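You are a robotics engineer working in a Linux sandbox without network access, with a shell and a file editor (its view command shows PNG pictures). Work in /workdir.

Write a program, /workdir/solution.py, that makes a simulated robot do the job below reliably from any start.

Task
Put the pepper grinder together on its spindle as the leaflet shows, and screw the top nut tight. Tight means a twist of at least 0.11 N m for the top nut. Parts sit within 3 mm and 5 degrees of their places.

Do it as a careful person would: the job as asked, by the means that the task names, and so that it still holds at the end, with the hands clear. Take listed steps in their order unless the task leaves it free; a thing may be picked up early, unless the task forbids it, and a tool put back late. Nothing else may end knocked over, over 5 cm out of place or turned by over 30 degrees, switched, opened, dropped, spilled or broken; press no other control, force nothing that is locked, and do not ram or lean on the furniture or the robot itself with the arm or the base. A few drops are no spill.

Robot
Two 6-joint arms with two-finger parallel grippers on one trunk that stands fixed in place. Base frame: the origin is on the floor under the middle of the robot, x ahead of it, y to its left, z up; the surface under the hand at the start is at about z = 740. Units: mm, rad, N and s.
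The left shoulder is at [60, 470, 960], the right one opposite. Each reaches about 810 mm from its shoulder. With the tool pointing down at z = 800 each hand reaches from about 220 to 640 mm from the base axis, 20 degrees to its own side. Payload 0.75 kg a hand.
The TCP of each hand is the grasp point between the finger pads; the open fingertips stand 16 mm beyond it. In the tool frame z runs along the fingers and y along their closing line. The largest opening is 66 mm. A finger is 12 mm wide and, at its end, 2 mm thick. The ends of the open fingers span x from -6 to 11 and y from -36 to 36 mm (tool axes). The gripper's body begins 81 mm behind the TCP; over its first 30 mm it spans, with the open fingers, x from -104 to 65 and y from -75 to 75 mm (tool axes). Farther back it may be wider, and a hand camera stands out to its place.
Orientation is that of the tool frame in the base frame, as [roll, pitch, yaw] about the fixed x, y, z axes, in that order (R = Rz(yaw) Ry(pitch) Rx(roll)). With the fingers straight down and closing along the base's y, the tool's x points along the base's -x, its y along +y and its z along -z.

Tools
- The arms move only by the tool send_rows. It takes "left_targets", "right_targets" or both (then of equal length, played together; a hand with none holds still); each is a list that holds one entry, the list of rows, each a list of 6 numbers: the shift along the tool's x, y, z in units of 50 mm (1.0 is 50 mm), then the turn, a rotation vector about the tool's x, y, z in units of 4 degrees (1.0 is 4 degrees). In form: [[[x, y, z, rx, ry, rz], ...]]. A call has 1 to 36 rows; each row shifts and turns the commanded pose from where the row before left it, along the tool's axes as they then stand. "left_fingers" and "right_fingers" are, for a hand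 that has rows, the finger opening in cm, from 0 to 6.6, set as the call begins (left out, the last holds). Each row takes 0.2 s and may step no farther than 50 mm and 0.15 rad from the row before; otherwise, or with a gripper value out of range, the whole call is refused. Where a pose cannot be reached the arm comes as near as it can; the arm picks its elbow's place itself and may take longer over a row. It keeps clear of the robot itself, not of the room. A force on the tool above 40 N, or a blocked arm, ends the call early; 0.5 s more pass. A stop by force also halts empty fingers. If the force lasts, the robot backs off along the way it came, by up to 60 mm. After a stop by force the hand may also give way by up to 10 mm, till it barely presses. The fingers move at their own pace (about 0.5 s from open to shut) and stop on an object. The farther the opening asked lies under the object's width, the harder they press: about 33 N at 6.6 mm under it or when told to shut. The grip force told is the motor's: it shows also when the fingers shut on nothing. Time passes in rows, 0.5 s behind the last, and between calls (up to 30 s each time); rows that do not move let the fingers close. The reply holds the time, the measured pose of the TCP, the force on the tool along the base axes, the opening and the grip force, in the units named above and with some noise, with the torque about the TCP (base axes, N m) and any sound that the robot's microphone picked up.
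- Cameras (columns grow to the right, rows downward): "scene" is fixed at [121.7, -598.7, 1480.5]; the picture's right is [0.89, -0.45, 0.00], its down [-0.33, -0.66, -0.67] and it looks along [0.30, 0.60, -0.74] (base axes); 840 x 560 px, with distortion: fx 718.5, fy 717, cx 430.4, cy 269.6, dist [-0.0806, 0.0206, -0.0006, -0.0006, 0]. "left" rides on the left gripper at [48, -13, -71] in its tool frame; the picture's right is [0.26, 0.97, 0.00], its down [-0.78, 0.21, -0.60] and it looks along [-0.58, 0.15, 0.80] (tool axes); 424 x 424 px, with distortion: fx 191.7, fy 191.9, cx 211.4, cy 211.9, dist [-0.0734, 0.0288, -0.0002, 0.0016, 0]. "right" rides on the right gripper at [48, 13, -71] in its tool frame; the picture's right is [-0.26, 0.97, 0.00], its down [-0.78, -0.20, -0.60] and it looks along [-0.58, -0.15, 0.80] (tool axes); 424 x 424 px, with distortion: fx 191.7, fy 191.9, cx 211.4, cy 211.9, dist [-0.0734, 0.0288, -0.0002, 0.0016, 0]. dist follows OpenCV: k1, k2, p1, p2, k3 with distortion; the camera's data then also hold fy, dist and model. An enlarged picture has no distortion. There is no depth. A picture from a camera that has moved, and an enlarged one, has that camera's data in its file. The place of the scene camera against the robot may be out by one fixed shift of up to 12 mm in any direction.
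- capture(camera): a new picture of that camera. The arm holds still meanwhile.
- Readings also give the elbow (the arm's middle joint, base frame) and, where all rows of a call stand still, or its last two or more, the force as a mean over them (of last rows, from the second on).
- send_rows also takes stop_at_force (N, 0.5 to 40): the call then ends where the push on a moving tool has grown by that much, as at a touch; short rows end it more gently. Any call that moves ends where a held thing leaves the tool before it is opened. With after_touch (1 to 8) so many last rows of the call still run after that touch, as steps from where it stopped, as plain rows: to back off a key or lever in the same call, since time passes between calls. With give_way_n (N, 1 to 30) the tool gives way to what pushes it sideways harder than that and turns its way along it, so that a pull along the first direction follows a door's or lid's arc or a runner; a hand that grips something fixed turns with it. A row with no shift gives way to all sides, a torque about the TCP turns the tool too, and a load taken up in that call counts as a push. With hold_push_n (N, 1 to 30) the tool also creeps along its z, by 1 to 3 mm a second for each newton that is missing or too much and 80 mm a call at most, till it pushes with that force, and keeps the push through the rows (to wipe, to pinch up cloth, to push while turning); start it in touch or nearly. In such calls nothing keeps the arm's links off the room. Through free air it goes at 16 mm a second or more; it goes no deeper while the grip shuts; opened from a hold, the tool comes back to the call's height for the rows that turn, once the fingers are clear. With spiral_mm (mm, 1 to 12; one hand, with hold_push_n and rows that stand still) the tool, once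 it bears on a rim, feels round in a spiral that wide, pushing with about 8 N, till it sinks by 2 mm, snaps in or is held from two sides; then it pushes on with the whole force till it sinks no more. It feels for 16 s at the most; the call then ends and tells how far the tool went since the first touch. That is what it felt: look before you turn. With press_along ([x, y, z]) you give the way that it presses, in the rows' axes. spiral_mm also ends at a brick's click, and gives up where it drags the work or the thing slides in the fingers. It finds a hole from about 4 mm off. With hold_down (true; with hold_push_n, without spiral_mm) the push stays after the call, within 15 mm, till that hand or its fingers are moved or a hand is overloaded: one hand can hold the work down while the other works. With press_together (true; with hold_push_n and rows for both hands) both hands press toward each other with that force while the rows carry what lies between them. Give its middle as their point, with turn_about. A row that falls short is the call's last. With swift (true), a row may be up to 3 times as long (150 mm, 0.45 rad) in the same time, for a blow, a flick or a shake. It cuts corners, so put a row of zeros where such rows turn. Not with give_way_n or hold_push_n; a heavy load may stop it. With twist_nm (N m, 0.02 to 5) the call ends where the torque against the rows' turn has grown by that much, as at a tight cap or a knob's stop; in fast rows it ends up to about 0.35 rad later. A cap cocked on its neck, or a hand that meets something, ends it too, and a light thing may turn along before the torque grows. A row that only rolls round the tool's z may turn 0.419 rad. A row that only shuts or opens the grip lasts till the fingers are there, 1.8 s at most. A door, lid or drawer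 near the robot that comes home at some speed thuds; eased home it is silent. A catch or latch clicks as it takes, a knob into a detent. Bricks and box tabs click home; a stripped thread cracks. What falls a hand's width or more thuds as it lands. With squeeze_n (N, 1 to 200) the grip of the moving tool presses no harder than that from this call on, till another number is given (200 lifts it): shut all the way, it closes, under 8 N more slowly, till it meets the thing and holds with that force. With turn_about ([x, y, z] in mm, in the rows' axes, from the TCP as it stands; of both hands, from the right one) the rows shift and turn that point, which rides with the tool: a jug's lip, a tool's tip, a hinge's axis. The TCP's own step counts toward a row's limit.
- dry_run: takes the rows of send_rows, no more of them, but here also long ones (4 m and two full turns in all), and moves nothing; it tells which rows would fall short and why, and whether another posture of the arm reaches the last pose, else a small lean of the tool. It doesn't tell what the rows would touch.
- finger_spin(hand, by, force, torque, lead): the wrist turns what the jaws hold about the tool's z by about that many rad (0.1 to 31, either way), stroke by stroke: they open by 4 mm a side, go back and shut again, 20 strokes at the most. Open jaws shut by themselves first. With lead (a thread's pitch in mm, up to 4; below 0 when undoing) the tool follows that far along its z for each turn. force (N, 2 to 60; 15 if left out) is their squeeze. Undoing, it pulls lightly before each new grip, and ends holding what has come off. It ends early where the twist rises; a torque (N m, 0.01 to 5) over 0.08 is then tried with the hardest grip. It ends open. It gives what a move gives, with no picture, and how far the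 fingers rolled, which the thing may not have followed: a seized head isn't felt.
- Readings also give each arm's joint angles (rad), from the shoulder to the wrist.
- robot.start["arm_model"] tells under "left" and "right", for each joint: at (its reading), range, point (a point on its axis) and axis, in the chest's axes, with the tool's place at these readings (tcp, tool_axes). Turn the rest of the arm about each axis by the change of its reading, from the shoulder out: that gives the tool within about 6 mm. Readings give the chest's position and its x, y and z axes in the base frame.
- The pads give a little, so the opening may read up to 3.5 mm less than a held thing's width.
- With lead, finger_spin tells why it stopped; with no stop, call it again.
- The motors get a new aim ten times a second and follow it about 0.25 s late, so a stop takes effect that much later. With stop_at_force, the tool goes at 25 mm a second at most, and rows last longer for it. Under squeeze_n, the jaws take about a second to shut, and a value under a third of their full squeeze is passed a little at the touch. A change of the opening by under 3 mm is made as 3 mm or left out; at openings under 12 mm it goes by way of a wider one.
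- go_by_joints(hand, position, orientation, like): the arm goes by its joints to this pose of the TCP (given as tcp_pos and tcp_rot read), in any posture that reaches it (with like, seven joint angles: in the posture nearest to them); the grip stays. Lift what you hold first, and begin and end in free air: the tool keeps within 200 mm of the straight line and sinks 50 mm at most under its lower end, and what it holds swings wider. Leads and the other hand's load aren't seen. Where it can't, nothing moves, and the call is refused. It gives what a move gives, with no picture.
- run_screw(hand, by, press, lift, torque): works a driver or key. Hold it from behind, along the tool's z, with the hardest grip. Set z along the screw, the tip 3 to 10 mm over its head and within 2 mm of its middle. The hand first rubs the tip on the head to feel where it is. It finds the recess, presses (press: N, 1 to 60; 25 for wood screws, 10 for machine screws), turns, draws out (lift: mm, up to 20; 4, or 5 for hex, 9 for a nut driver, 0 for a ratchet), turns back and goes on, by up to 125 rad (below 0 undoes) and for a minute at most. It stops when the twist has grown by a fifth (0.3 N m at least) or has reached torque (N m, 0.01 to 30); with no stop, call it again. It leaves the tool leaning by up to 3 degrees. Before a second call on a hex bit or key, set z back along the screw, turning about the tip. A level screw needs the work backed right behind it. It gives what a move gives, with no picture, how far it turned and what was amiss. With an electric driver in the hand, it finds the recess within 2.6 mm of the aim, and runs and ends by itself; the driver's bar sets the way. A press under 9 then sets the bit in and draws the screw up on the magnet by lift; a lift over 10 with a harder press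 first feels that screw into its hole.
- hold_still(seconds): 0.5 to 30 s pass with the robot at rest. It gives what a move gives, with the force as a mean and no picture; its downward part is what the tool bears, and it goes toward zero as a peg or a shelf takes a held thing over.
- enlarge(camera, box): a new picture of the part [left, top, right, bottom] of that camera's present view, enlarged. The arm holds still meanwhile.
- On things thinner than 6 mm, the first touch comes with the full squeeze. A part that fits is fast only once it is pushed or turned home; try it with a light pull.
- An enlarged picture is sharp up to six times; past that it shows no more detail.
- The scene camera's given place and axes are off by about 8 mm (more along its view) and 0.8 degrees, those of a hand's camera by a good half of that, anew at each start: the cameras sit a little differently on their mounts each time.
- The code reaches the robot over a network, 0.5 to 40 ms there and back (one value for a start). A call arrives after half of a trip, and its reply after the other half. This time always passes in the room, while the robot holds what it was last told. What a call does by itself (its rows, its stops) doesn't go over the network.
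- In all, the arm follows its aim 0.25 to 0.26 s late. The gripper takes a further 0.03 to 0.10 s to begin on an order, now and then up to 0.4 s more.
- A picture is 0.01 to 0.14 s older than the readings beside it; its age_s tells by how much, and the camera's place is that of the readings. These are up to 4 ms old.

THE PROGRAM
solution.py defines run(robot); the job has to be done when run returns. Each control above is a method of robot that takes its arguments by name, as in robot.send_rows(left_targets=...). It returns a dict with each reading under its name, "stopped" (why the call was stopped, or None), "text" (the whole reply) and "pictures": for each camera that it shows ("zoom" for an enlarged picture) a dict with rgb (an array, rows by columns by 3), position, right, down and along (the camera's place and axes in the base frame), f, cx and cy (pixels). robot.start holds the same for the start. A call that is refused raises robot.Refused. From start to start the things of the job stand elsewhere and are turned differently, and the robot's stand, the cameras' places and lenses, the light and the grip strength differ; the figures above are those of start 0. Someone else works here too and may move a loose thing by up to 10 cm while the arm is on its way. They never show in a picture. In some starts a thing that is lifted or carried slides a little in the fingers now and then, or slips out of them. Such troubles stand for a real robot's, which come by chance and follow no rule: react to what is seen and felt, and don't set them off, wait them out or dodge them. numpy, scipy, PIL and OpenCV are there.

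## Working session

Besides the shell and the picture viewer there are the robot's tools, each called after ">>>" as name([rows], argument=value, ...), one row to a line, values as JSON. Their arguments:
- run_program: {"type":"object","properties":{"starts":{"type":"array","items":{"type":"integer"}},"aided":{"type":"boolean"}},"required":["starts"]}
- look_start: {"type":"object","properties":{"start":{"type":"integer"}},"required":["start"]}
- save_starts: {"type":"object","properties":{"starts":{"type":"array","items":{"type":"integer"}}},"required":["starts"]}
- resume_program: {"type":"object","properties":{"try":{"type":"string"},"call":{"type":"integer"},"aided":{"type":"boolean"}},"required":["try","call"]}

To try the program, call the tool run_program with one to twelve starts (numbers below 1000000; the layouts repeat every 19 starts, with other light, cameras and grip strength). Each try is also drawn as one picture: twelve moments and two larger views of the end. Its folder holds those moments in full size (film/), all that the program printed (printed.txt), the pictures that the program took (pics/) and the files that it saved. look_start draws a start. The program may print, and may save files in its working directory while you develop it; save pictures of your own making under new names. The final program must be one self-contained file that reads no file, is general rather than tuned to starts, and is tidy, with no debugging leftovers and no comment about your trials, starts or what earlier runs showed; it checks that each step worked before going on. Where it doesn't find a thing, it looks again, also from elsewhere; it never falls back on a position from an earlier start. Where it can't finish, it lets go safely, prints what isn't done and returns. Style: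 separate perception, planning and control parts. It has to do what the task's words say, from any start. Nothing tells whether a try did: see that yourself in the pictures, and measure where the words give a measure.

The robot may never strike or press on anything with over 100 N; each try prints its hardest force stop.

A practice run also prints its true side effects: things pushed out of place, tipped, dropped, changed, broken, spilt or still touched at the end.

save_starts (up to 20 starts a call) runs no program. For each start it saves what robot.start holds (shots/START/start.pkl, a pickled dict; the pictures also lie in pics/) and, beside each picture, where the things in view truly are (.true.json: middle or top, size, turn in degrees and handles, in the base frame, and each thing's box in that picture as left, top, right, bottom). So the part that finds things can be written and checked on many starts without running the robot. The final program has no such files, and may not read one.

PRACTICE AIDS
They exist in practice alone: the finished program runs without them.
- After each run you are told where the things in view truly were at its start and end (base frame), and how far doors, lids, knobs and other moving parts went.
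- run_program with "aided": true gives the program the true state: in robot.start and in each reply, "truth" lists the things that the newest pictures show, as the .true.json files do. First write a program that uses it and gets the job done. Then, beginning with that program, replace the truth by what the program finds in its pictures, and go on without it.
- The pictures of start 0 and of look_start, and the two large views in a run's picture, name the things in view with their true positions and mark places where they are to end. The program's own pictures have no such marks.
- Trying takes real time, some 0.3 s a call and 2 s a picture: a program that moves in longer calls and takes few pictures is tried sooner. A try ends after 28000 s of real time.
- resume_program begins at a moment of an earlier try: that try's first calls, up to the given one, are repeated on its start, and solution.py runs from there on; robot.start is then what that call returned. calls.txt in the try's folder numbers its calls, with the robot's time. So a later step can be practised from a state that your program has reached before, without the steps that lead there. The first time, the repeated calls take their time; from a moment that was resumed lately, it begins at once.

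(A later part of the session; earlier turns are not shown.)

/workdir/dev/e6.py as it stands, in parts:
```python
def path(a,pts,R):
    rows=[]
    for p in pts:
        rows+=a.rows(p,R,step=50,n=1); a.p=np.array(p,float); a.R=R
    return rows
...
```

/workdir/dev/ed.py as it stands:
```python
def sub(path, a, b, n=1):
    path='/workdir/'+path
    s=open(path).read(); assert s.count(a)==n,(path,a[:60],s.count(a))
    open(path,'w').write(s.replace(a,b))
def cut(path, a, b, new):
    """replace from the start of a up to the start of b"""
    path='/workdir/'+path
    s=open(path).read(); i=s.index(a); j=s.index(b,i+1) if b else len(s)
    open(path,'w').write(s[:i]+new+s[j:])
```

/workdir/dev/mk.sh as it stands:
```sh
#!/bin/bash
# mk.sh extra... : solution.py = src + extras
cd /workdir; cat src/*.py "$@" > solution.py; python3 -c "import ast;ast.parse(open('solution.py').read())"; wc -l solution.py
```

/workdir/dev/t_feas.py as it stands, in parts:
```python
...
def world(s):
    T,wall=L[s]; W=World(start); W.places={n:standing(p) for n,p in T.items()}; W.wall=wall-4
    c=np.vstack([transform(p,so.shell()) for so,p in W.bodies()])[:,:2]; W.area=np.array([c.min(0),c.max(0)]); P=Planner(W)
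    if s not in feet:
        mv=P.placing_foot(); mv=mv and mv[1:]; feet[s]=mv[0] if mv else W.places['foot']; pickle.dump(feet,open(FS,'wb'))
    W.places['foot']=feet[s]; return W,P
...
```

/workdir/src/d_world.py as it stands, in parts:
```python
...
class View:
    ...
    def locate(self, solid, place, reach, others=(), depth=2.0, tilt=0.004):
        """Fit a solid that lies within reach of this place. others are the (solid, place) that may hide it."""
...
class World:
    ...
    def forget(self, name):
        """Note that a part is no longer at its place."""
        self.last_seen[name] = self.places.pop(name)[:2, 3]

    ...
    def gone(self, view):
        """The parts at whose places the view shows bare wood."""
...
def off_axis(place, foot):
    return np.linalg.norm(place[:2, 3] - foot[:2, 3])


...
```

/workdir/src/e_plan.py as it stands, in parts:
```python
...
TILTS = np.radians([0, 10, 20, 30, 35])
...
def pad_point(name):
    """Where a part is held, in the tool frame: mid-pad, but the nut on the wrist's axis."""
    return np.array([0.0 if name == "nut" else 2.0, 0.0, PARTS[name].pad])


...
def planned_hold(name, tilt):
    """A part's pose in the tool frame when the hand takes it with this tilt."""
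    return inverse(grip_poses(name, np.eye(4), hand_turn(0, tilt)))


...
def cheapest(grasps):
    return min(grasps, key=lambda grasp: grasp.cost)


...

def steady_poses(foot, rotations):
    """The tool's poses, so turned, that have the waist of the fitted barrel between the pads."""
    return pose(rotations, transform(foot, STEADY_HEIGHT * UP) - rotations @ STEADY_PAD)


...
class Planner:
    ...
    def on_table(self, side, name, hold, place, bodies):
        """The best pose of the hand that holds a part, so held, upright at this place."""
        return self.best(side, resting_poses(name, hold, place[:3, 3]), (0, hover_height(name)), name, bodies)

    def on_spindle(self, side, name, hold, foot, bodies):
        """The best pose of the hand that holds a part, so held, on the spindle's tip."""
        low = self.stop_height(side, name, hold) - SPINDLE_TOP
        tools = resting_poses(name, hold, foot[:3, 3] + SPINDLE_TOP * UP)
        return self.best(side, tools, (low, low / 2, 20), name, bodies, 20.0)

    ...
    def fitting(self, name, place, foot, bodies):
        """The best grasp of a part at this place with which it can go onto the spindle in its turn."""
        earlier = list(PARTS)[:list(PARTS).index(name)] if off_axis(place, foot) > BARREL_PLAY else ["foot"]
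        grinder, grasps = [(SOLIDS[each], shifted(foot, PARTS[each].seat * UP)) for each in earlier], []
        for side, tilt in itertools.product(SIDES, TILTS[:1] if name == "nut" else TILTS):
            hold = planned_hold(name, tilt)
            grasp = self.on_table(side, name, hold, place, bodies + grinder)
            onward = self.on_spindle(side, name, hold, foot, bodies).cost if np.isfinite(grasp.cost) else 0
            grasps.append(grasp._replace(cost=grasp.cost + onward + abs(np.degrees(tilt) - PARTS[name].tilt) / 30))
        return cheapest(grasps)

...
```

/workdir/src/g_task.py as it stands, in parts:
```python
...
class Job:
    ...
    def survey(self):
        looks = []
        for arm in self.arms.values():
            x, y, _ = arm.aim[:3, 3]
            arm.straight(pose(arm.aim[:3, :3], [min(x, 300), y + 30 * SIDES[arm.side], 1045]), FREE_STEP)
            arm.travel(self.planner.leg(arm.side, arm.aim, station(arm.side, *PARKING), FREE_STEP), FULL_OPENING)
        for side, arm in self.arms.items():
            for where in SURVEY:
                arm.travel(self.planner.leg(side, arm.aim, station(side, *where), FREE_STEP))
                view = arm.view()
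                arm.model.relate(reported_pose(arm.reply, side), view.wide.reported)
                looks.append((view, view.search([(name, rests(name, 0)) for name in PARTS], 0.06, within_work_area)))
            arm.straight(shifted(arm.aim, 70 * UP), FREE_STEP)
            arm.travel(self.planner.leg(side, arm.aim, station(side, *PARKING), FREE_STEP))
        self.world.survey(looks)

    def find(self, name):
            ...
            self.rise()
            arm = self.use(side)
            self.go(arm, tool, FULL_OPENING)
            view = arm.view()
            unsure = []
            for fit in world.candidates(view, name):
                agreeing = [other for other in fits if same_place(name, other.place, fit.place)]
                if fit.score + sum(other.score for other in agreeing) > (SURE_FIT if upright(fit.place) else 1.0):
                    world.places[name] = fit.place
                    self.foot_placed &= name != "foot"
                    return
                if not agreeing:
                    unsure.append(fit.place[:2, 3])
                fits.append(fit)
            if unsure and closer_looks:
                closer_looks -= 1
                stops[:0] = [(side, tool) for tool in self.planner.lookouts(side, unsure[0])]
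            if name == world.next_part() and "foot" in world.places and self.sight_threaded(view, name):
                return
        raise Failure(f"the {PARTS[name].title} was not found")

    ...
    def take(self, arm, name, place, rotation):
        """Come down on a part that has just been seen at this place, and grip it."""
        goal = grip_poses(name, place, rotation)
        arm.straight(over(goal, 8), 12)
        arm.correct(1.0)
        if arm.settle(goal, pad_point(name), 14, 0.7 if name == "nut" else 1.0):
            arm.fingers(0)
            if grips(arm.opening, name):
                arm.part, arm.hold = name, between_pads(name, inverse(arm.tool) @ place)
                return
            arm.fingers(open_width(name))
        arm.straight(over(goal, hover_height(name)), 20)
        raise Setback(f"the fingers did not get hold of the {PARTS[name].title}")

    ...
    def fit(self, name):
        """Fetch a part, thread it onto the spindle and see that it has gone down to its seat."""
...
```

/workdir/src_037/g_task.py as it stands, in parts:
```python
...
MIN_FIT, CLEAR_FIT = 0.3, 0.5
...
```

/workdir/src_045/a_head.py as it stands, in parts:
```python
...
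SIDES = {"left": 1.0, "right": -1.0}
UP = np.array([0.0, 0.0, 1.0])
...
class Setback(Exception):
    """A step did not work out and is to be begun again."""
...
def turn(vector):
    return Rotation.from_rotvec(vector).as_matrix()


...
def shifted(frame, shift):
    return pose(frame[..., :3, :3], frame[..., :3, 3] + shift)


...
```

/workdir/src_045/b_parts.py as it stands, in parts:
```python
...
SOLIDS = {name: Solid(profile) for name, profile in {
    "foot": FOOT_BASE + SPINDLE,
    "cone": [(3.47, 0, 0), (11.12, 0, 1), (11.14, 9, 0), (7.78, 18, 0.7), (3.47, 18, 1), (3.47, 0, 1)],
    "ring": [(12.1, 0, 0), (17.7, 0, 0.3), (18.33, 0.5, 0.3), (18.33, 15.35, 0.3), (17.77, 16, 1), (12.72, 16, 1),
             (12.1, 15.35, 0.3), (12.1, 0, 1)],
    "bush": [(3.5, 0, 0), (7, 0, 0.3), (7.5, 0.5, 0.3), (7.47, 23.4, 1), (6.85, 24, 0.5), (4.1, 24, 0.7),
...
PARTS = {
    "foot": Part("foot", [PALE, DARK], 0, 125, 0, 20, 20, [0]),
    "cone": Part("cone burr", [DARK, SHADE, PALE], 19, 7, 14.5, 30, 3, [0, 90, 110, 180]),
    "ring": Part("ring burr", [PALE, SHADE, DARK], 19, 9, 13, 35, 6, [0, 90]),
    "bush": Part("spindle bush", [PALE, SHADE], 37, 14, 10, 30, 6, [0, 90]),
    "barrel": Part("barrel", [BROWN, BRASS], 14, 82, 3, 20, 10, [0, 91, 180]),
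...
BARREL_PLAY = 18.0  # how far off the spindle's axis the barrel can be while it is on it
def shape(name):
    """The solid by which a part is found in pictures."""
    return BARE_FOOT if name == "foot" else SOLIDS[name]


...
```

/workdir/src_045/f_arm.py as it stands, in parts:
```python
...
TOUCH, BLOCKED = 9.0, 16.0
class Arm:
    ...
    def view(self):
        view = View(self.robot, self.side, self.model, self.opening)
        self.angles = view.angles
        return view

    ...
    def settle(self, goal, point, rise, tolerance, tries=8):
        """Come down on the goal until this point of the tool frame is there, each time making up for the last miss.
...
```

```bash
cd /workdir && grep -h -m1 "SETDOWN foot" runs/04[2-7]_start{28,47,66}/out.txt; for r in runs/04[2-7]_start*; do echo -n "$(basename $r):$(grep -c SETDOWN $r/out.txt)/$(grep -c 'SETDOWN foot' $r/out.txt)/$(grep -c 'SETDOWN nut' $r/out.txt) "; done; echo; grep -n "def job_cost" -A14 src/e_plan.py
```

```text
155 SETDOWN foot right tilt 19 yaw 40 bank -0 at [ 400. -133.  866.] lean 0
152 SETDOWN foot right tilt 18 yaw 40 bank -0 at [ 401. -130.  865.] lean 0
161 SETDOWN foot right tilt 19 yaw 40 bank -0 at [ 400. -131.  865.] lean 0
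042_start28:1/1/0 042_start31:1/0/1 042_start35:2/1/1 042_start36:1/1/0 042_start37:2/1/0 042_start39:2/1/1 043_start40:2/1/1 043_start41:2/1/0 043_start42:1/0/1 043_start43:2/1/1 043_start44:2/1/1 043_start45:1/1/0 043_start46:2/1/1 043_start47:2/1/0 044_start48:1/0/1 044_start49:1/1/0 044_start50:1/0/1 044_start51:1/1/0 044_start52:1/1/0 044_start53:0/0/0 044_start54:2/1/1 044_start55:2/1/1 045_start53:1/0/1 045_start56:1/1/0 045_start57:3/1/1 045_start58:2/1/1 045_start59:3/2/1 045_start60:1/1/0 045_start61:1/0/1 045_start62:1/1/0 046_start63:2/1/1 046_start64:1/1/0 046_start65:2/1/1 046_start66:1/1/0 046_start67:1/0/1 046_start68:1/1/0 046_start69:1/0/1 046_start70:1/1/0 047_start71:1/1/0 047_start72:2/0/2 047_start73:2/1/1 047_start74:2/1/1 047_start75:1/1/0 047_start76:4/1/2 047_start77:1/1/0 047_start78:3/2/1 
334:    def job_cost(self, foot):
335-        """The cost of the rest of the job with the foot at this place; a part that needs a new grip counts high."""
336-        total = 2 * sum(grasp.cost for grasp in self.tightening(foot)) + 12 * self.exposure(foot[:3, 3])
337-        names = [name for name in PARTS if name in self.world.places and name != "foot"]
338-        for index, name in enumerate(names):
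339-            bodies = self.world.bodies("foot", *self.world.stack, *names[:index + 1])
340-            cost = self.fitting(name, self.world.places[name], foot, bodies).cost
341-            if np.isinf(cost):
342-                hold = planned_hold(name, np.radians(PARTS[name].tilt))
343-                cost = 5 + min(100, *(self.on_spindle(side, name, hold, foot, bodies).cost for side in SIDES))
344-            total += cost
345-        return total
346-
347-    def next_grasp(self, name, place):
348-        """The best grasp of a part at this place with which it can be fitted now."""
```

```bash
cd /workdir && python3 - <<'EOF'
import sys; sys.path.insert(0,'dev')
from ed import *
sub('src/e_plan.py','''        earlier = list(PARTS)[:list(PARTS).index(name)] if off_axis(place, foot) > BARREL_PLAY else ["foot"]
        grinder, grasps = [(SOLIDS[each], shifted(foot, PARTS[each].seat * UP)) for each in earlier], []
''','''        grinder, grasps = built_up_to(name if off_axis(place, foot) > BARREL_PLAY else "cone", foot), []
''')
sub('src/e_plan.py','''def steady_poses(foot''','''def built_up_to(name, foot):
    """(solid, place) of the foot and of all that is on it when it is this part's turn."""
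    return [(SOLIDS[each], shifted(foot, PARTS[each].seat * UP)) for each in list(PARTS)[:list(PARTS).index(name)]]


def steady_poses(foot''')
cut('src/e_plan.py','''        for index, name in enumerate(names):
            bodies''','''    def next_grasp''','''        for index, name in enumerate(names):
            place, bodies = self.world.places[name], self.world.bodies("foot", *self.world.stack, *names[:index + 1])
            cost = self.fitting(name, place, foot, bodies).cost
            if np.isinf(cost):
                hold = planned_hold(name, np.radians(PARTS[name].tilt))
                taking = (self.on_table(side, name, planned_hold(name, tilt), place, bodies + built_up_to(name, foot))
                          for side, tilt in itertools.product(SIDES, TILTS))
                threading = (self.on_spindle(side, name, hold, foot, bodies) for side in SIDES)
                cost = 5 + min(cheapest(taking).cost, 20) + min(cheapest(threading).cost, 100)
            total += cost
        return total

''')
EOF
sed -i 's/out.append(.\[s%.1f a%.2f u%.0f,%.0f\].%(P.strain(g.side,on.tool\[None\])\[0\],.*$/out.append("[%.1f]"%P.strain(g.side,on.tool[None])[0])/' dev/t_plan.py
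(python3 dev/t_plan.py 0 1 2 3 4 5 6 7 8 9 > /tmp/a.txt 2>&1 &  python3 dev/t_plan.py 10 11 12 13 14 15 16 17 18 > /tmp/b.txt 2>&1; wait); cat /tmp/a.txt /tmp/b.txt | sed 's/\[0.0\] //g'
```

```text
0: wall 578 foot [ 365. -232.] ->[ 356. -117.] r0/40(0.0) inset 29 T[r0/-161(0.0) l75/-95(0.2)] co:r20/50(2.0) RELAY [383. 151.] l0/10(0.0) was inf ri:r35/30(0.9) [0.5] bu:l30/-90(1.9) ba:r20/-20(0.0) gu:r20/80(0.0) he:r20/120(0.0) [0.4] co:l30/-40(1.0) RELAY [462. -17.] l30/-40(0.1) was inf nu:r0/60(0.0) 14s
1: wall 528 foot [ 432. -123.] ->[352. -96.] r20/50(0.0) inset 101 T[r0/-159(0.0) l75/-95(0.1)] co:r30/90(1.0) ri:l35/0(0.2) [0.1] bu:l30/-10(0.1) [0.2] ba:l35/0(0.7) gu:r20/120(0.1) [0.1] he:l30/-100(0.4) co:r20/0(0.3) nu:r0/40(1.2) 11s
2: wall 578 foot [340. 161.] ->[380.  37.] l10/-50(0.0) inset 69 T[l0/95(0.3) r75/100(0.1)] co:l30/-80(0.1) ri:r35/100(0.1) bu:l30/-90(0.0) ba:l20/40(0.0) [0.1] gu:r20/100(0.1) he:l20/30(0.0) co:r30/30(0.7) RELAY [532. 136.] l30/0(0.1) was inf [0.3] nu:l0/30(0.2) 10s
3: wall 578 foot [ 451. -107.] ->[430. -72.] r10/40(0.0) inset 125 T[r0/-164(0.4) l75/-85(0.2)] co:r30/-40(0.1) [0.2] ri:l35/-90(0.1) bu:r30/10(0.0) ba:r30/70(0.4) gu:r20/0(0.0) [0.1] he:l35/-10(0.6) [0.1] co:l35/-80(0.8) [0.4] nu:r0/20(0.3) 12s
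4: wall 578 foot [413. -79.] inset 112 T[r0/-163(0.1) l75/-90(0.2)] [0.3] co:l30/-110(0.3) [0.1] ri:l35/-60(0.5) bu:r30/-20(0.1) ba:r35/60(0.6) gu:r20/-20(0.0) [0.1] he:l35/20(0.6) co:l35/-10(0.9) RELAY [423.  41.] l10/-40(0.0) was inf [0.1] nu:r0/80(0.1) 13s
5: wall 578 foot [476. -84.] ->[325. -18.] r20/40(0.0) inset 29 T[r0/-151(0.1) l75/-110(0.0)] co:l30/-20(0.7) ri:r35/110(0.3) bu:l30/-110(0.1) ba:l20/-100(0.0) gu:r20/70(0.0) he:l20/10(0.0) co:r20/110(0.0) nu:r0/20(0.0) 11s
6: wall 578 foot [ 410. -124.] ->[381.  63.] r30/10(0.0) inset 93 T[l0/97(0.0) r75/95(0.1)] co:r30/60(0.8) ri:r35/100(0.1) bu:r30/100(0.1) ba:l20/-80(0.0) gu:r30/-10(0.4) he:l20/-100(0.0) co:r30/0(0.4) RELAY [487. -34.] r35/80(0.1) was inf nu:l0/-110(0.2) 11s
7: wall 528 foot [414. -36.] ->[345.  15.] r20/50(0.0) inset 61 T[l0/91(0.3) r75/105(0.0)] co:l30/10(1.2) ri:l35/30(0.2) bu:r30/0(0.1) ba:l20/-70(0.0) gu:r20/-10(0.0) he:l20/-90(0.0) co:l20/30(0.0) [0.3] nu:l0/-40(0.2) 10s
8: wall 628 foot [479. -49.] ->[413.  78.] r35/70(0.0) inset 61 T[l0/101(0.1) r75/90(0.2)] co:l30/-60(0.8) ri:l35/-20(0.1) bu:l30/-100(0.1) ba:l20/-110(0.4) gu:l35/-40(1.5) he:l20/-70(0.0) co:r35/-30(0.5) RELAY [ 454. -126.] r35/90(0.1) was inf [0.1] nu:l0/-90(1.6) 11s
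9: wall 628 foot [ 511. -172.] ->[394. -38.] r20/30(0.0) inset 29 T[r0/-159(0.5) l75/-95(0.0)] co:r30/60(0.3) ri:l35/-90(0.2) bu:l30/-20(1.1) ba:l30/-20(0.4) gu:r20/-30(0.0) [0.3] he:l20/-30(0.1) co:r20/-20(0.0) RELAY [450. -75.] r35/110(0.5) was inf [0.5] nu:r0/40(0.4) 8s
10: wall 578 foot [380. 135.] ->[414. -52.] l30/-10(0.0) inset 101 T[r0/-161(0.5) l75/-90(0.1)] co:l30/-90(0.2) ri:r35/-30(0.1) bu:l30/-80(0.0) [0.1] ba:l35/20(0.6) gu:r20/-20(0.0) he:r20/100(0.4) co:r35/100(0.6) [0.5] nu:r0/170(1.0) 11s
11: wall 578 foot [429.  18.] ->[382.  38.] l20/-50(0.0) inset 69 T[l0/96(0.3) r75/95(0.1)] co:l30/10(0.3) ri:r35/-30(0.1) bu:l20/70(0.9) ba:l20/10(0.0) [0.1] gu:r20/60(0.1) he:l30/30(0.4) co:l20/-70(0.0) [0.3] nu:l0/70(0.6) 10s
12: wall 478 foot [310. 104.] inset 57 T[l0/93(0.0) r75/100(0.1)] co:r30/120(0.1) ri:l20/40(0.8) bu:r30/120(0.0) ba:l20/-100(0.0) gu:r30/-30(0.4) he:l20/-80(0.0) co:r30/100(0.4) RELAY [ 307. -163.] r10/-10(0.0) was inf nu:l0/-60(0.0) 14s
13: wall 578 foot [ 346. -307.] ->[378. -43.] r10/30(0.0) inset 61 T[r0/-158(0.2) l75/-100(0.1)] co:r30/80(0.2) ri:r35/80(0.3) bu:l30/0(0.0) ba:r20/10(0.0) gu:r20/30(0.2) [0.2] he:l20/-70(0.1) co:r20/0(0.5) [0.2] nu:r0/30(0.1) 10s
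14: wall 528 foot [463. 100.] ->[370.  25.] l35/-10(0.0) inset 109 T[l0/94(0.4) r75/100(0.0)] co:l30/-70(0.2) ri:r35/110(0.2) bu:l30/-120(0.1) ba:l20/-70(0.0) gu:r20/80(0.0) he:l20/-110(0.0) co:r20/-20(0.0) [0.4] nu:l0/-160(0.4) 11s
15: wall 578 foot [ 370. -146.] ->[ 398. -111.] r0/50(0.0) inset 93 T[r0/-164(0.0) l75/-85(0.4)] [0.5] co:l35/20(0.7) ri:r35/80(0.1) [0.4] bu:l35/30(0.5) ba:r20/50(0.1) gu:r20/-40(0.8) he:r20/60(0.0) co:r20/-10(0.0) RELAY [506.  49.] l30/-70(0.1) was inf nu:r0/80(0.0) 13s
16: wall 528 foot [303. 270.] ->[355.  41.] l0/-40(0.0) inset 93 T[l0/94(0.0) r75/100(0.0)] co:r30/120(0.2) ri:l30/-30(0.7) bu:l0/60(1.8) ba:l20/-80(0.0) gu:r20/-20(0.0) he:r20/50(0.3) co:r20/90(0.0) RELAY [287. -92.] l20/-80(0.1) was inf nu:l0/-40(0.0) 14s
17: wall 528 foot [290. 213.] ->[316.  -0.] l10/-50(0.0) inset 61 T[r0/-150(0.2) l75/-110(0.0)] co:l30/-110(0.1) ri:r35/120(0.2) bu:l35/-110(0.3) ba:l20/20(0.0) gu:l20/-10(0.0) he:l20/-120(0.1) co:l20/-100(0.0) [0.2] nu:r0/40(0.1) 11s
18: wall 528 foot [300.  92.] ->[368. -34.] l20/-70(0.0) inset 109 T[r0/-156(0.2) l75/-100(0.0)] co:l30/-100(0.1) ri:r30/-10(0.4) bu:r30/100(0.2) [0.4] ba:l20/-20(0.3) gu:r20/80(0.0) he:l30/-90(0.4) co:r20/-40(0.0) [0.2] nu:r0/40(0.2) 13s
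```

```bash
cd /workdir && awk 'length>120' src/*.py; dev/mk.sh dev/dbg.py; cat dev/x_res.py
```

```text
2450 solution.py


def experiment(robot):
    j, what = restore(robot, RUN, CALL)
    for a in j.arms.values(): a.read(robot._r.start)
    Job.survey = lambda j: None
    step = Job.next_step
    def limited(j):
        if UNTIL in j.world.stack: raise Failure('experiment over')
        step(j)
    Job.next_step = limited
    try: j.run()
    except Failure as e: print(e)
    j.finish()
```

>>> run_program(starts=[74,76,85,79,80,81,82,83], aided=true)

```text
start 74: the program ran to its end; ended at 938 s after 775 calls; force stops 0; side effects: none; picture: runs/048_start74/film.png
truly, at the start (base frame, mm): pepper grinder foot middle [290.0, 213.0, 823.0], turned 167.0 degrees; cone burr middle [304.0, 131.0, 749.0], turned -37.0 degrees; ring burr middle [398.0, -45.0, 748.0], turned -9.0 degrees; spindle bush middle [361.0, 338.0, 752.0], turned -144.0 degrees; pepper grinder barrel middle [416.0, 276.0, 787.0], turned 61.0 degrees; spindle guide middle [467.0, 50.0, 747.0], turned -142.0 degrees; pepper grinder head middle [281.0, 387.0, 756.0], turned -29.0 degrees; brass collar middle [409.0, 177.0, 744.0], turned -88.0 degrees; top nut middle [393.0, -147.0, 750.0], turned -167.0 degrees; leaflet middle [624.0, 35.0, 873.0], turned -90.0 degrees; leaflet middle [616.0, 460.0, 873.0], turned 90.0 degrees
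truly, at the end (base frame, mm): pepper grinder foot middle [316.0, 3.0, 823.0], turned 154.0 degrees; pepper grinder barrel middle [317.0, 3.0, 801.0], turned -26.0 degrees; spindle guide middle [316.0, 2.0, 849.0], turned 151.0 degrees; pepper grinder head middle [316.0, 2.0, 873.0], turned 41.0 degrees; brass collar middle [316.0, 2.0, 893.0], turned -127.0 degrees; top nut middle [316.0, 3.0, 907.0], turned -176.0 degrees; leaflet middle [616.0, 460.0, 873.0], turned 90.0 degrees
Setback: the left hand was stopped on its way
Setback: the barrel slipped out of the fingers
Setback: the left hand was stopped on its way
Setback: the brass collar slipped out of the fingers
The grinder is together and its top nut is tight.

start 76: the program ran to its end; ended at 709 s after 686 calls; force stops 0; side effects: none; picture: runs/048_start76/film.png
truly, at the start (base frame, mm): pepper grinder foot middle [365.0, -232.0, 823.0], turned 71.0 degrees; cone burr middle [375.0, 82.0, 749.0], turned -31.0 degrees; ring burr middle [383.0, 151.0, 748.0], turned 47.0 degrees; spindle bush middle [439.0, 180.0, 752.0], turned -103.0 degrees; pepper grinder barrel middle [354.0, -19.0, 787.0], turned 121.0 degrees; spindle guide middle [459.0, -281.0, 747.0], turned -118.0 degrees; pepper grinder head middle [455.0, -135.0, 756.0], turned -163.0 degrees; brass collar middle [534.0, 24.0, 744.0], turned -46.0 degrees; top nut middle [462.0, -17.0, 750.0], turned 127.0 degrees; leaflet middle [666.0, 260.0, 873.0], turned 90.0 degrees; leaflet middle [674.0, -165.0, 873.0], turned -90.0 degrees
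truly, at the end (base frame, mm): pepper grinder foot middle [357.0, -116.0, 823.0], turned 74.0 degrees; pepper grinder barrel middle [357.0, -117.0, 801.0], turned -144.0 degrees; spindle guide middle [357.0, -116.0, 849.0], turned -30.0 degrees; pepper grinder head middle [357.0, -116.0, 873.0], turned 118.0 degrees; brass collar middle [356.0, -116.0, 893.0], turned -71.0 degrees; top nut middle [357.0, -116.0, 907.0], turned 24.0 degrees
The grinder is together and its top nut is tight.

start 85: the program ran to its end; ended at 827 s after 771 calls; force stops 2, the hardest at 40 N; side effects: none; picture: runs/048_start85/film.png
truly, at the start (base frame, mm): pepper grinder foot middle [511.0, -172.0, 823.0], turned -173.0 degrees; cone burr middle [530.0, -29.0, 749.0], turned 23.0 degrees; ring burr middle [405.0, 95.0, 748.0], turned 121.0 degrees; spindle bush middle [417.0, 28.0, 752.0], turned -90.0 degrees; pepper grinder barrel middle [490.0, 49.0, 787.0], turned -141.0 degrees; spindle guide middle [390.0, -242.0, 747.0], turned 31.0 degrees; pepper grinder head middle [549.0, 176.0, 756.0], turned -153.0 degrees; brass collar middle [490.0, -255.0, 744.0], turned -111.0 degrees; top nut middle [450.0, -75.0, 750.0], turned 41.0 degrees
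truly, at the end (base frame, mm): pepper grinder foot middle [392.0, -34.0, 823.0], turned -158.0 degrees; pepper grinder barrel middle [391.0, -34.0, 801.0], turned -133.0 degrees; spindle guide middle [391.0, -34.0, 849.0], turned 109.0 degrees; pepper grinder head middle [392.0, -34.0, 873.0], turned 154.0 degrees; brass collar middle [392.0, -34.0, 893.0], turned -156.0 degrees; top nut middle [392.0, -34.0, 907.0], turned -67.0 degrees
Setback: the fingers did not get hold of the ring burr
Setback: the barrel is not where it was
Setback: the brass collar slipped out of the fingers
The grinder is together and its top nut is tight.

start 79: the program ran to its end; ended at 743 s after 707 calls; force stops 0; side effects: none; picture: runs/048_start79/film.png
truly, at the start (base frame, mm): pepper grinder foot middle [451.0, -107.0, 823.0], turned 143.0 degrees; cone burr middle [337.0, -277.0, 749.0], turned -127.0 degrees; ring burr middle [452.0, 137.0, 748.0], turned -158.0 degrees; spindle bush middle [345.0, -21.0, 752.0], turned -116.0 degrees; pepper grinder barrel middle [332.0, 124.0, 787.0], turned -81.0 degrees; spindle guide middle [342.0, -117.0, 747.0], turned 50.0 degrees; pepper grinder head middle [408.0, 24.0, 756.0], turned 157.0 degrees; brass collar middle [479.0, -3.0, 744.0], turned 5.0 degrees; top nut middle [429.0, -315.0, 750.0], turned -94.0 degrees; leaflet middle [674.0, -115.0, 873.0], turned -90.0 degrees
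truly, at the end (base frame, mm): pepper grinder foot middle [427.0, -74.0, 823.0], turned 17.0 degrees; pepper grinder barrel middle [427.0, -73.0, 801.0], turned -124.0 degrees; spindle guide middle [427.0, -74.0, 849.0], turned 107.0 degrees; pepper grinder head middle [427.0, -74.0, 873.0], turned -169.0 degrees; brass collar middle [427.0, -74.0, 893.0], turned 1.0 degrees; top nut middle [427.0, -74.0, 907.0], turned 129.0 degrees
The grinder is together and its top nut is tight.

start 80: the program ran to its end; ended at 748 s after 750 calls; force stops 0; side effects: none; picture: runs/048_start80/film.png
truly, at the start (base frame, mm): pepper grinder foot middle [413.0, -79.0, 823.0], turned -168.0 degrees; cone burr middle [349.0, 215.0, 749.0], turned -23.0 degrees; ring burr middle [523.0, 2.0, 748.0], turned 78.0 degrees; spindle bush middle [309.0, -21.0, 752.0], turned 127.0 degrees; pepper grinder barrel middle [373.0, 120.0, 787.0], turned 156.0 degrees; spindle guide middle [421.0, -225.0, 747.0], turned 1.0 degrees; pepper grinder head middle [484.0, 193.0, 756.0], turned 66.0 degrees; brass collar middle [388.0, -3.0, 744.0], turned 85.0 degrees; top nut middle [423.0, 41.0, 750.0], turned -64.0 degrees; leaflet middle [674.0, -115.0, 873.0], turned -90.0 degrees; leaflet middle [666.0, 310.0, 873.0], turned 90.0 degrees
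truly, at the end (base frame, mm): pepper grinder foot middle [410.0, -82.0, 823.0], turned 112.0 degrees; pepper grinder barrel middle [410.0, -82.0, 801.0], turned 109.0 degrees; spindle guide middle [410.0, -82.0, 849.0], turned 70.0 degrees; pepper grinder head middle [410.0, -82.0, 873.0], turned -12.0 degrees; brass collar middle [410.0, -82.0, 893.0], turned 50.0 degrees; top nut middle [410.0, -82.0, 907.0], turned 98.0 degrees
Setback: the ring burr is not where it was
Setback: the top nut sits askew in the fingers
The grinder is together and its top nut is tight.

start 81: the program ran to its end; ended at 676 s after 635 calls; force stops 0; side effects: none; picture: runs/048_start81/film.png
truly, at the start (base frame, mm): pepper grinder foot middle [476.0, -84.0, 823.0], turned 37.0 degrees; cone burr middle [307.0, 53.0, 749.0], turned 55.0 degrees; ring burr middle [390.0, -54.0, 748.0], turned -144.0 degrees; spindle bush middle [445.0, 101.0, 752.0], turned -66.0 degrees; pepper grinder barrel middle [399.0, 20.0, 787.0], turned -18.0 degrees; spindle guide middle [502.0, -241.0, 747.0], turned 34.0 degrees; pepper grinder head middle [364.0, 158.0, 756.0], turned 125.0 degrees; brass collar middle [381.0, -119.0, 744.0], turned 158.0 degrees; top nut middle [391.0, -325.0, 750.0], turned -14.0 degrees; leaflet middle [674.0, -115.0, 873.0], turned -90.0 degrees
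truly, at the end (base frame, mm): pepper grinder foot middle [326.0, -17.0, 823.0], turned 48.0 degrees; pepper grinder barrel middle [326.0, -18.0, 801.0], turned 10.0 degrees; spindle guide middle [325.0, -17.0, 849.0], turned 98.0 degrees; pepper grinder head middle [325.0, -17.0, 873.0], turned 44.0 degrees; brass collar middle [325.0, -17.0, 893.0], turned 100.0 degrees; top nut middle [326.0, -17.0, 907.0], turned -2.0 degrees
The grinder is together and its top nut is tight.

start 82: the program ran to its end; ended at 719 s after 703 calls; force stops 0; side effects: none; picture: runs/048_start82/film.png
truly, at the start (base frame, mm): pepper grinder foot middle [410.0, -124.0, 823.0], turned 58.0 degrees; cone burr middle [481.0, 39.0, 749.0], turned 88.0 degrees; ring burr middle [425.0, -204.0, 748.0], turned 172.0 degrees; spindle bush middle [392.0, 3.0, 752.0], turned 57.0 degrees; pepper grinder barrel middle [428.0, 124.0, 787.0], turned 63.0 degrees; spindle guide middle [313.0, -176.0, 747.0], turned -150.0 degrees; pepper grinder head middle [384.0, 265.0, 756.0], turned -160.0 degrees; brass collar middle [481.0, -112.0, 744.0], turned 150.0 degrees; top nut middle [487.0, -34.0, 750.0], turned 3.0 degrees
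truly, at the end (base frame, mm): pepper grinder foot middle [379.0, 61.0, 823.0], turned -39.0 degrees; pepper grinder barrel middle [379.0, 61.0, 801.0], turned 86.0 degrees; spindle guide middle [379.0, 61.0, 849.0], turned 154.0 degrees; pepper grinder head middle [378.0, 61.0, 873.0], turned 114.0 degrees; brass collar middle [378.0, 61.0, 893.0], turned 144.0 degrees; top nut middle [379.0, 61.0, 907.0], turned -106.0 degrees
The grinder is together and its top nut is tight.

start 83: the program ran to its end; ended at 769 s after 705 calls; force stops 0; side effects: none; picture: runs/048_start83/film.png
truly, at the start (base frame, mm): pepper grinder foot middle [414.0, -36.0, 823.0], turned 120.0 degrees; cone burr middle [489.0, 190.0, 749.0], turned 134.0 degrees; ring burr middle [316.0, 152.0, 748.0], turned 153.0 degrees; spindle bush middle [342.0, -88.0, 752.0], turned -90.0 degrees; pepper grinder barrel middle [390.0, 106.0, 787.0], turned 91.0 degrees; spindle guide middle [380.0, -157.0, 747.0], turned -102.0 degrees; pepper grinder head middle [409.0, 329.0, 756.0], turned -63.0 degrees; brass collar middle [294.0, 227.0, 744.0], turned -113.0 degrees; top nut middle [412.0, 174.0, 750.0], turned 163.0 degrees; leaflet middle [624.0, -15.0, 873.0], turned -90.0 degrees; leaflet middle [616.0, 410.0, 873.0], turned 90.0 degrees
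truly, at the end (base frame, mm): pepper grinder foot middle [356.0, 40.0, 823.0], turned 128.0 degrees; pepper grinder barrel middle [356.0, 41.0, 801.0], turned 114.0 degrees; spindle guide middle [356.0, 41.0, 849.0], turned -32.0 degrees; pepper grinder head middle [356.0, 40.0, 873.0], turned -157.0 degrees; brass collar middle [356.0, 40.0, 893.0], turned -43.0 degrees; top nut middle [356.0, 40.0, 907.0], turned 118.0 degrees; leaflet middle [616.0, 410.0, 873.0], turned 90.0 degrees
Setback: the cone burr is not where it was
Setback: the ring burr is not seen in the fingers
Setback: the left hand was stopped on its way
Setback: the ring burr slipped out of the fingers
The grinder is together and its top nut is tight.
```

```bash
cd /workdir && grep -nE "PRINT|STOPPED|SHORT|FOUND|RIGHTING|MAKEROOM|SETDOWN|PICKED|heard" runs/048_start85/out.txt | cut -c1-220; n=$(grep -n -m1 STOPPED runs/048_start85/out.txt | cut -d: -f1); sed -n "$((n-14)),$((n+24))p" runs/048_start85/out.txt | cut -c1-200
```

```text
37:154 PICKED foot right tilt 20 yaw 30 grip at [ 2.04  0.38 -0.13] axis [-0.31  0.   -0.95] ([505.0, -176.0, 836.0], 1)
38:154 SETDOWN foot right tilt 18 yaw 50 bank 0 at [401. -34. 866.] lean 0
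61:177 PICKED cone right tilt 30 yaw 60 grip at [ 2.33  0.43 13.61] axis [-0.5  -0.01 -0.87] ([526.0, -31.0, 769.0], 2)
107:217    STOPPED send_rows stopped in row 5 (left hand): the force on the tool passed its limit at 40 N (the readings are from after the stop); the commanded pose is now the measured one
110:218 PRINT Setback: the fingers did not get hold of the ring burr
126:229 FOUND ring [  0.    -0.     1.   406.67  95.24 740.  ] ([405.0, 95.0, 748.0], 0)
136:239 PICKED ring left tilt 35 yaw -10 grip at [ 1.44  0.01 12.11] axis [-0.57  0.   -0.82] ([404.0, 96.0, 777.0], 1)
189:285 PICKED bush left tilt 30 yaw -20 grip at [ 1.02 -0.03 10.56] axis [-0.5   0.   -0.87] ([416.0, 28.0, 779.0], 1)
229:318 PRINT Setback: the barrel is not where it was
253:328 FOUND barrel [  0.    -0.     1.   494.72 131.01 740.  ] ([493.0, 129.0, 787.0], 0)
264:339 PICKED barrel left tilt 30 yaw -70 grip at [ 2.13 -0.33  1.71] axis [-0.49 -0.   -0.87] ([487.0, 133.0, 808.0], 1)
316:380    STOPPED send_rows stopped in row 8 (left hand): it sank and bears again, or is held from two sides; the commanded pose is now the measured one
338:398 PICKED guide right tilt 20 yaw -30 grip at [ 1.54  0.37 13.14] axis [-0.34  0.   -0.94] ([386.0, -244.0, 777.0], 1)
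394:444 PICKED head left tilt 20 yaw -10 grip at [ 1.64 -0.01  9.26] axis [-0.33 -0.   -0.94] ([544.0, 179.0, 779.0], 2)
451:485    STOPPED send_rows stopped in row 3 (right hand): the force on the tool passed its limit at 40 N (the readings are from after the stop); the commanded pose is now the measured one
453:486 PRINT Setback: the brass collar slipped out of the fingers
458:490 FOUND collar [   0.      0.      1.    501.69 -250.44  740.  ] ([496.0, -254.0, 744.0], 0)
470:502 PICKED collar right tilt 20 yaw 70 grip at [ 3.01  0.32 15.07] axis [-0.34  0.01 -0.94] ([492.0, -255.0, 769.0], 1)
526:548 PICKED nut right tilt 35 yaw 90 grip at [ 0.27  0.46 13.39] axis [-0.47  0.01 -0.88] ([450.0, -75.0, 777.0], 1)
527:548 SETDOWN nut right tilt 28 yaw 100 bank 0 at [ 414. -171.  760.] lean 0
545:567 PICKED nut right tilt 0 yaw 40 grip at [ 1.26  0.43 12.75] axis [-0.  0. -1.] ([407.0, -170.0, 776.0], 1)
773:771 PRINT The grinder is together and its top nut is tight.
205       r lower rows 4 [392.13 -34.31 799.85] miss [ 0.04 -0.75 -0.61] [ 0.2  0.  -0.2] F [-0. -1.  4.] op 20.9
206       r lower rows 3 [390.89 -35.45 786.72] miss [-1.2  -1.89 -1.77] [-0.2  0.3 -0.1] F [-2. -5.  4.] op 20.9
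206   LOWER cone True -1.8
207       r let_go rows 2 [390.49 -34.75 786.42] miss [-1.6  -1.19 -2.06] [-0.1  0.3 -0. ] F [-0. -0.  4.] op 41.8
208       r let_go rows 12 [389.03 -33.6  935.93] miss [ -3.06  -0.04 -21.07] [-1.7  1.1  0.4] F [ 1.  1. -7.] op 41.8
210     locate locate_threaded cone 0.67 [396.06 -33.24 767.63] d [-0.67 -0.86 -0.37] tilt 0.4
210     locate locate_threaded cone 0.75 [396.04 -33.23 767.64] d [-0.02  0.01  0.01] tilt 0.4
210 SEAT cone 0.75 [-0.6  -0.94 -0.36] ([393.0, -36.0, 768.0], 0) ([394.0, -37.0, 823.0], 0)
210 SNAP ring
211       r go rows 13 [ 281.38 -446.68 1048.09] miss [ 1.38  3.32 -1.91] [0.7 0.1 0.1] F [6. 1. 0.] op 41.8
212       l go rows 21 [405.55 102.32 804.32] miss [-1.35  0.59  1.53] [-0.2  0.3  0.2] F [-9.  6.  4.] op 57.1
214     locate look_at ring 0.70 [406.4   94.6  748.53] d [-0.49 -1.3   0.53] tilt 0.2
215     locate look_at collar 0.65 [ 494.8  -253.95  743.84] d [-0.09 -2.58 -0.16] tilt 0.1
216       l take rows 3 [411.6   94.37 783.24] miss [ 5.14 -6.03 13.9 ] [-1.2 -2.1 -1.6] F [-10.   9.  18.] op 57.1
217    STOPPED send_rows stopped in row 5 (left hand): the force on the tool passed its limit at 40 N (the readings are from after the stop); the commanded pose is now the measured one
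217       l settle rows 5 [414.76  93.17 781.55] miss [ 8.32 -7.23 20.21] [-1.1 -3.7 -2. ] F [-2.  1.  1.] op 57.1
218       l take rows 2 [405.02  98.85 795.61] miss [-1.56 -1.55 -7.72] [ 0.3  0.5 -0.1] F [10. -8. -9.] op 57.1
218 PRINT Setback: the fingers did not get hold of the ring burr
218 SNAP ring
219       l find rows 10 [404.53 102.81 947.3 ] miss [ -2.05   2.42 -12.7 ] [0.9 1.5 0.2] F [ 1. -1. -8.] op 57.1
220       l go rows 13 [359.97 136.1  952.48] miss [-0.44  2.92 -7.52] [0.7 0.9 0. ] F [-2.  2. -6.] op 66.1
222   CAND ring 0.58 [407.  96. 748.] lean 0 head -0; ([405.0, 95.0, 748.0], 0)
222     locate locate_threaded ring 0.00 [401.48 -34.73 767.  ] d [ 4.75 -2.35  0.  ] tilt 0.0
222     locate locate_threaded ring 0.00 [401.48 -34.73 767.  ] d [0. 0. 0.] tilt 0.0
223     locate locate_threaded ring 0.19 [395.59 -32.94 767.22] d [ 1.51  0.66 -0.01] tilt 0.9
223     locate locate_threaded ring 0.00 [400.48 -31.54 771.52] d [0. 0. 0.] tilt 0.0
223     locate locate_threaded ring 0.00 [396.73 -32.38 775.  ] d [0. 0. 0.] tilt 0.0
223 SEAT ring 0.19 [-1.17 -0.68  0.22] ([405.0, 95.0, 748.0], 0) ([394.0, -37.0, 823.0], 0)
223     locate find base 0.20 [394.64 -33.28 748.75] d [-2.09 -0.9  -0.75] tilt 0.1
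223       true ('foot', 394, -37, 823, -153, 0) ('nut', 450, -75, 750, 41, 0)
224       l find rows 3 [360.08 135.31 953.37] miss [-0.33  2.12 -6.63] [0.6 0.8 0. ] F [ 0.  1. -5.] op 66.1
225       l go rows 11 [415.32 157.34 959.98] miss [-1.96  2.55 -0.02] [-0.  -0.1  0.2] F [-11.   7.  -3.] op 66.1
229   CAND ring 0.59 [407.  95. 748.] lean 0 head -0; ([405.0, 95.0, 748.0], 0)
229 FOUND ring [  0.    -0.     1.   406.67  95.24 740.  ] ([405.0, 95.0, 748.0], 0)
230       l go rows 19 [401.54  99.31 803.88] miss [0.6  3.06 1.08] [0.  0.  0.2] F [-6.  8.  3.] op 57.1
232     locate look_at ring 0.70 [407.41  94.89 748.69] d [ 0.74 -0.35  0.69] tilt 0.1
233       l take rows 3 [402.94  96.21 770.39] miss [1.24 0.3  0.89] [ 0.1 -0.   0.3] F [-4.  8.  6.] op 57.1
234       l settle rows 5 [401.27  93.39 763.82] miss [-0.43 -2.51  2.32] [-0.3  0.1 -0.3] F [-3.  4.  5.] op 57.1
235       l settle rows 5 [402.    95.79 761.15] miss [ 0.31 -0.11 -0.35] [ 0.1 -0.4  0.1] F [-3.  3.  5.] op 57.1
```

```bash
cd /workdir && n=$(grep -n -m1 "not seen in" runs/048_start83/out.txt | cut -d: -f1); sed -n "$((n-22)),$((n+24))p" runs/048_start83/out.txt | cut -c1-200
```

```text
204       l lower rows 4 [354.16  33.57 798.5 ] miss [ 0.39 -0.1   1.51] [-0.1 -0.1  0.1] F [ 0. -1.  4.] op 21.3
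205       l lower rows 2 [354.16  33.52 789.04] miss [ 0.39 -0.15  0.55] [-0.1 -0.2  0.1] F [-0. -1.  4.] op 21.3
205   LOWER cone True 0.6
206       l let_go rows 2 [354.25  33.21 788.58] miss [ 0.47 -0.46  0.09] [-0.2 -0.2 -0. ] F [-1.  0.  4.] op 42.3
207       l let_go rows 12 [353.59  34.08 938.24] miss [ -0.18   0.41 -18.76] [ 1.7  0.4 -0.1] F [ 1. -1. -8.] op 42.3
209     locate locate_threaded cone 0.77 [360.47  35.54 768.2 ] d [ 0.4  -0.45  0.2 ] tilt 0.1
209     locate locate_threaded cone 0.77 [360.45  35.53 768.26] d [-0.02 -0.01  0.06] tilt 0.1
209 SEAT cone 0.77 [ 0.4  -0.43  0.26] ([356.0, 39.0, 768.0], 0) ([355.0, 39.0, 823.0], 0)
209 SNAP ring
210       l go rows 10 [319.36 146.58 808.9 ] miss [ 1.06 -0.7   6.1 ] [ 0.  -0.3  0.4] F [-0. -3.  4.] op 56.3
212     locate look_at ring 0.81 [322.38 149.44 748.19] d [-1.39  0.18  0.19] tilt 0.2
213       l take rows 4 [318.05 149.4  767.7 ] miss [ 1.15  2.   -1.27] [-0.  -0.  -0.1] F [ 0. -2.  4.] op 56.3
214       l settle rows 5 [315.24 151.45 758.5 ] miss [-1.66  4.03 -2.47] [ 0.7  0.4 -0.1] F [-3.  7.  5.] op 56.3
215       l settle rows 5 [316.67 145.34 762.32] miss [-0.23 -2.08  1.34] [-0.3  0.   0.1] F [-2.  4.  5.] op 56.3
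216       l settle rows 5 [317.71 145.32 762.08] miss [ 0.81 -2.1   1.1 ] [-0.5 -0.3 -0. ] F [-0.  0.  5.] op 56.3
217       l settle rows 5 [316.46 147.28 761.37] miss [-0.44 -0.14  0.39] [0.  0.1 0. ] F [-1.  2.  5.] op 56.3
218       l take rows 2 [317.05 146.93 760.91] miss [ 0.15 -0.49 -0.06] [ 0.2 -0.1 -0.1] F [-1.  2.  5.] op 35.7
219       l pick rows 6 [315.84 146.85 792.67] miss [-1.06 -0.57 -8.3 ] [ 0.5  0.2 -0.3] F [ 4. -9. -7.] op 36.4
221     locate measure_hold ring 0.18 [322.9  147.7  782.37] d [ 1.82 -1.    2.5 ] tilt 0.2
221     locate measure_hold ring 0.20 [321.68 149.51 775.81] d [0.49 1.49 0.76] tilt 1.3
221     locate measure_hold ring 0.19 [321.7  148.79 779.32] d [-0.81  1.15  0.6 ] tilt 1.3
221     locate measure_hold ring 0.19 [322.97 149.06 772.96] d [-0.27  0.97 -0.73] tilt 1.2
221 PRINT Setback: the ring burr is not seen in the fingers
221 SNAP ring
221 SETDOWN ring left tilt 35 yaw -110 bank 0 at [321. 167. 761.] lean 0
222    STOPPED send_rows stopped in row 1 (left hand): the held thing left the tool; the commanded pose is now the measured one
222       l go rows 27 [315.38 147.21 799.35] miss [ -5.89 -19.49  -1.39] [  1.1  -0.6 129.4] F [ 0. -4.  0.] op 0.0
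222 PRINT Setback: the left hand was stopped on its way
222 SNAP ring
222 PRINT Setback: the ring burr slipped out of the fingers
222 SNAP ring
223       l find rows 11 [313.97 148.92 951.68] miss [-1.41  1.71 -8.32] [ 1.2  0.5 -0.3] F [-0. -0. -8.] op 0.0
224       l go rows 17 [282.99 200.55 954.87] miss [-2.39  1.37 -5.13] [ 0.5  0.5 -0.2] F [-3.  1. -6.] op 65.7
227   CAND ring 0.75 [322. 155. 748.] lean 0 head -0; 0.59 [ 433. -268.  758.] lean 90 head 20; 0.35 [ 464. -417.  758.] lean 90 head 18; ([314.0, 158.0, 748.0], 0)
227 FOUND ring [  0.    -0.     1.   321.67 154.54 740.  ] ([314.0, 158.0, 748.0], 0)
228       l go rows 12 [318.9  159.61 803.89] miss [-3.78 -0.66  1.09] [0.1 0.  0. ] F [-7.  3.  3.] op 56.7
230     locate look_at ring 0.81 [321.55 156.09 748.23] d [-0.13  1.55  0.23] tilt 0.3
231       l take rows 3 [321.01 161.08 769.76] miss [-1.49 -0.69  0.71] [-0.2  0.3 -0.4] F [-6.  6.  5.] op 56.7
232       l settle rows 5 [323.7  162.19 761.49] miss [1.18 0.42 0.44] [-0.   0.2 -0. ] F [-6.  4.  6.] op 56.7
233       l settle rows 5 [324.49 161.84 761.89] miss [1.97 0.07 0.85] [-0.1 -0.   0.1] F [-4.  4.  5.] op 56.7
234       l settle rows 5 [324.77 161.45 761.98] miss [ 2.25 -0.32  0.94] [-0.2 -0.4  0. ] F [-2.  1.  6.] op 56.7
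235       l settle rows 5 [323.38 162.11 760.51] miss [ 0.86  0.34 -0.53] [ 0.2 -0.2  0.1] F [-3.  2.  6.] op 56.7
236       l take rows 2 [323.38 161.92 760.21] miss [ 0.86  0.15 -0.84] [ 0.2 -0.2  0.1] F [-4.  3.  6.] op 34.6
237       l pick rows 6 [323.06 162.01 792.68] miss [ 0.55  0.24 -8.37] [0.4 0.2 0.4] F [  7.  -6. -10.] op 34.6
239     locate measure_hold ring 0.86 [322.1  155.93 780.88] d [ 0.01 -0.69  0.16] tilt 0.1
239     hold [ 0.58  0.13 12.72] [-34.77   0.15]
239 PICKED ring left tilt 35 yaw -100 grip at [ 0.58  0.13 12.72] axis [-0.57  0.   -0.82] ([314.0, 158.0, 781.0], 0)
```

```bash
cd /workdir && sed -n 438,460p runs/048_start85/out.txt | cut -c1-200; grep -h "force on the tool passed" -B4 runs/04[2-7]_*/out.txt | cut -c1-170 | head -70
```

```text
474     locate locate_threaded head 0.57 [393.85 -31.62 874.41] d [-0.13  0.4   1.73] tilt 2.2
474     locate locate_threaded head 0.59 [393.82 -31.65 874.39] d [0.04 0.14 0.86] tilt 1.4
475     locate locate_threaded head 0.62 [393.66 -31.4  873.75] d [-0.5  -1.48 -6.92] tilt 1.0
475 SEAT head 0.59 [-0.01 -0.01  0.04] ([391.0, -32.0, 873.0], 0) ([391.0, -32.0, 823.0], 0)
475 SNAP collar
476       l go rows 14 [ 281.31  450.   1049.25] miss [ 1.31  0.   -0.75] [-0.9 -0.4 -0.1] F [ 7. -1.  2.] op 66.1
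477       r go rows 12 [ 489.77 -244.23  802.7 ] miss [-1.91  5.98  1.95] [ 0.4  0.6 -0.2] F [-7. -5.  4.] op 40.0
479     locate look_at collar 0.71 [ 493.61 -251.64  744.33] d [-1.28 -0.27  0.33] tilt 0.1
480       r take rows 3 [ 494.2  -246.25  771.9 ] miss [3.83 4.18 2.82] [ 0.7 -0.5  0.2] F [4. 2. 5.] op 40.0
481       r settle rows 5 [ 488.68 -252.81  759.98] miss [-1.69 -2.37 -1.09] [-0.5  0.1  0.1] F [-2. -1.  4.] op 40.0
482       r settle rows 5 [ 487.29 -251.74  758.61] miss [-3.08 -1.3  -2.47] [-0.2  0.7 -0.1] F [-7. -4.  5.] op 40.0
483       r settle rows 5 [ 491.34 -250.23  762.04] miss [0.97 0.21 0.96] [ 0.2 -0.4  0.1] F [-1. -0.  4.] op 40.0
484       r take rows 2 [ 491.44 -250.04  762.14] miss [1.07 0.4  1.06] [ 0.3 -0.4  0.1] F [-3. -3.  5.] op 17.1
485    STOPPED send_rows stopped in row 3 (right hand): the force on the tool passed its limit at 40 N (the readings are from after the stop); the commanded pose is now the measured one
485       r pick rows 6 [ 490.1  -249.57  764.94] miss [ -0.27   0.86 -36.13] [ 0.2 -0.1  0. ] F [-4. -2.  3.] op 0.0
486 PRINT Setback: the brass collar slipped out of the fingers
486 SNAP collar
487       r find rows 12 [ 488.3  -250.1   947.75] miss [ -1.81  -0.53 -12.25] [-0.9  0.9  0.3] F [ 1. -0. -7.] op 0.0
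488       r go rows 9 [ 434.53 -268.44  955.14] miss [ 0.47  1.63 -4.86] [-0.3  0.3  0.3] F [12.  7. -0.] op 65.8
490   CAND collar 0.81 [ 502. -250.  744.] lean 0 head 0; ([496.0, -254.0, 744.0], 0)
490 FOUND collar [   0.      0.      1.    501.69 -250.44  740.  ] ([496.0, -254.0, 744.0], 0)
491       r go rows 11 [ 498.43 -253.01  801.38] miss [-2.09  0.65  0.64] [-0.2 -0.4  0.5] F [-11.  -3.   3.] op 39.7
493     locate look_at collar 0.77 [ 500.31 -250.48  744.7 ] d [-1.39 -0.04  0.7 ] tilt 0.2
```

```bash
cd /workdir && python3 - <<'EOF'
import sys; sys.path.insert(0,'dev')
from ed import *
sub('src/g_task.py','''        if arm.settle(goal, pad_point(name), 14,''','''        if arm.push < BLOCKED and arm.settle(goal, pad_point(name), 14,''')
sub('src/g_task.py','''        world.places[name] = fit.place
        for other in world.gone(view):
            if view.locate(shape(other), world.places[other], 5, world.bodies(other)).score < MIN_FIT:
                world.forget(other)
                raise Setback(f"the {PARTS[other].title} is not where it was")
        return fit.place
''','''        world.places[name] = fit.place
        self.check_places(view)
        return fit.place

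    def check_places(self, view):
        """Make sure that none of the loose parts in view has been moved."""
        world = self.world
        for name in world.gone(view):
            if view.locate(shape(name), world.places[name], 5, world.bodies(name)).score < MIN_FIT:
                world.forget(name)
                raise Setback(f"the {PARTS[name].title} is not where it was")
''')
sub('src/g_task.py','''            view = arm.view()
            unsure = []
''','''            view, unsure = arm.view(), []
            self.check_places(view)
''')
EOF
awk 'length>120' src/*.py; dev/mk.sh dev/dbg.py
```

```text
2455 solution.py
```

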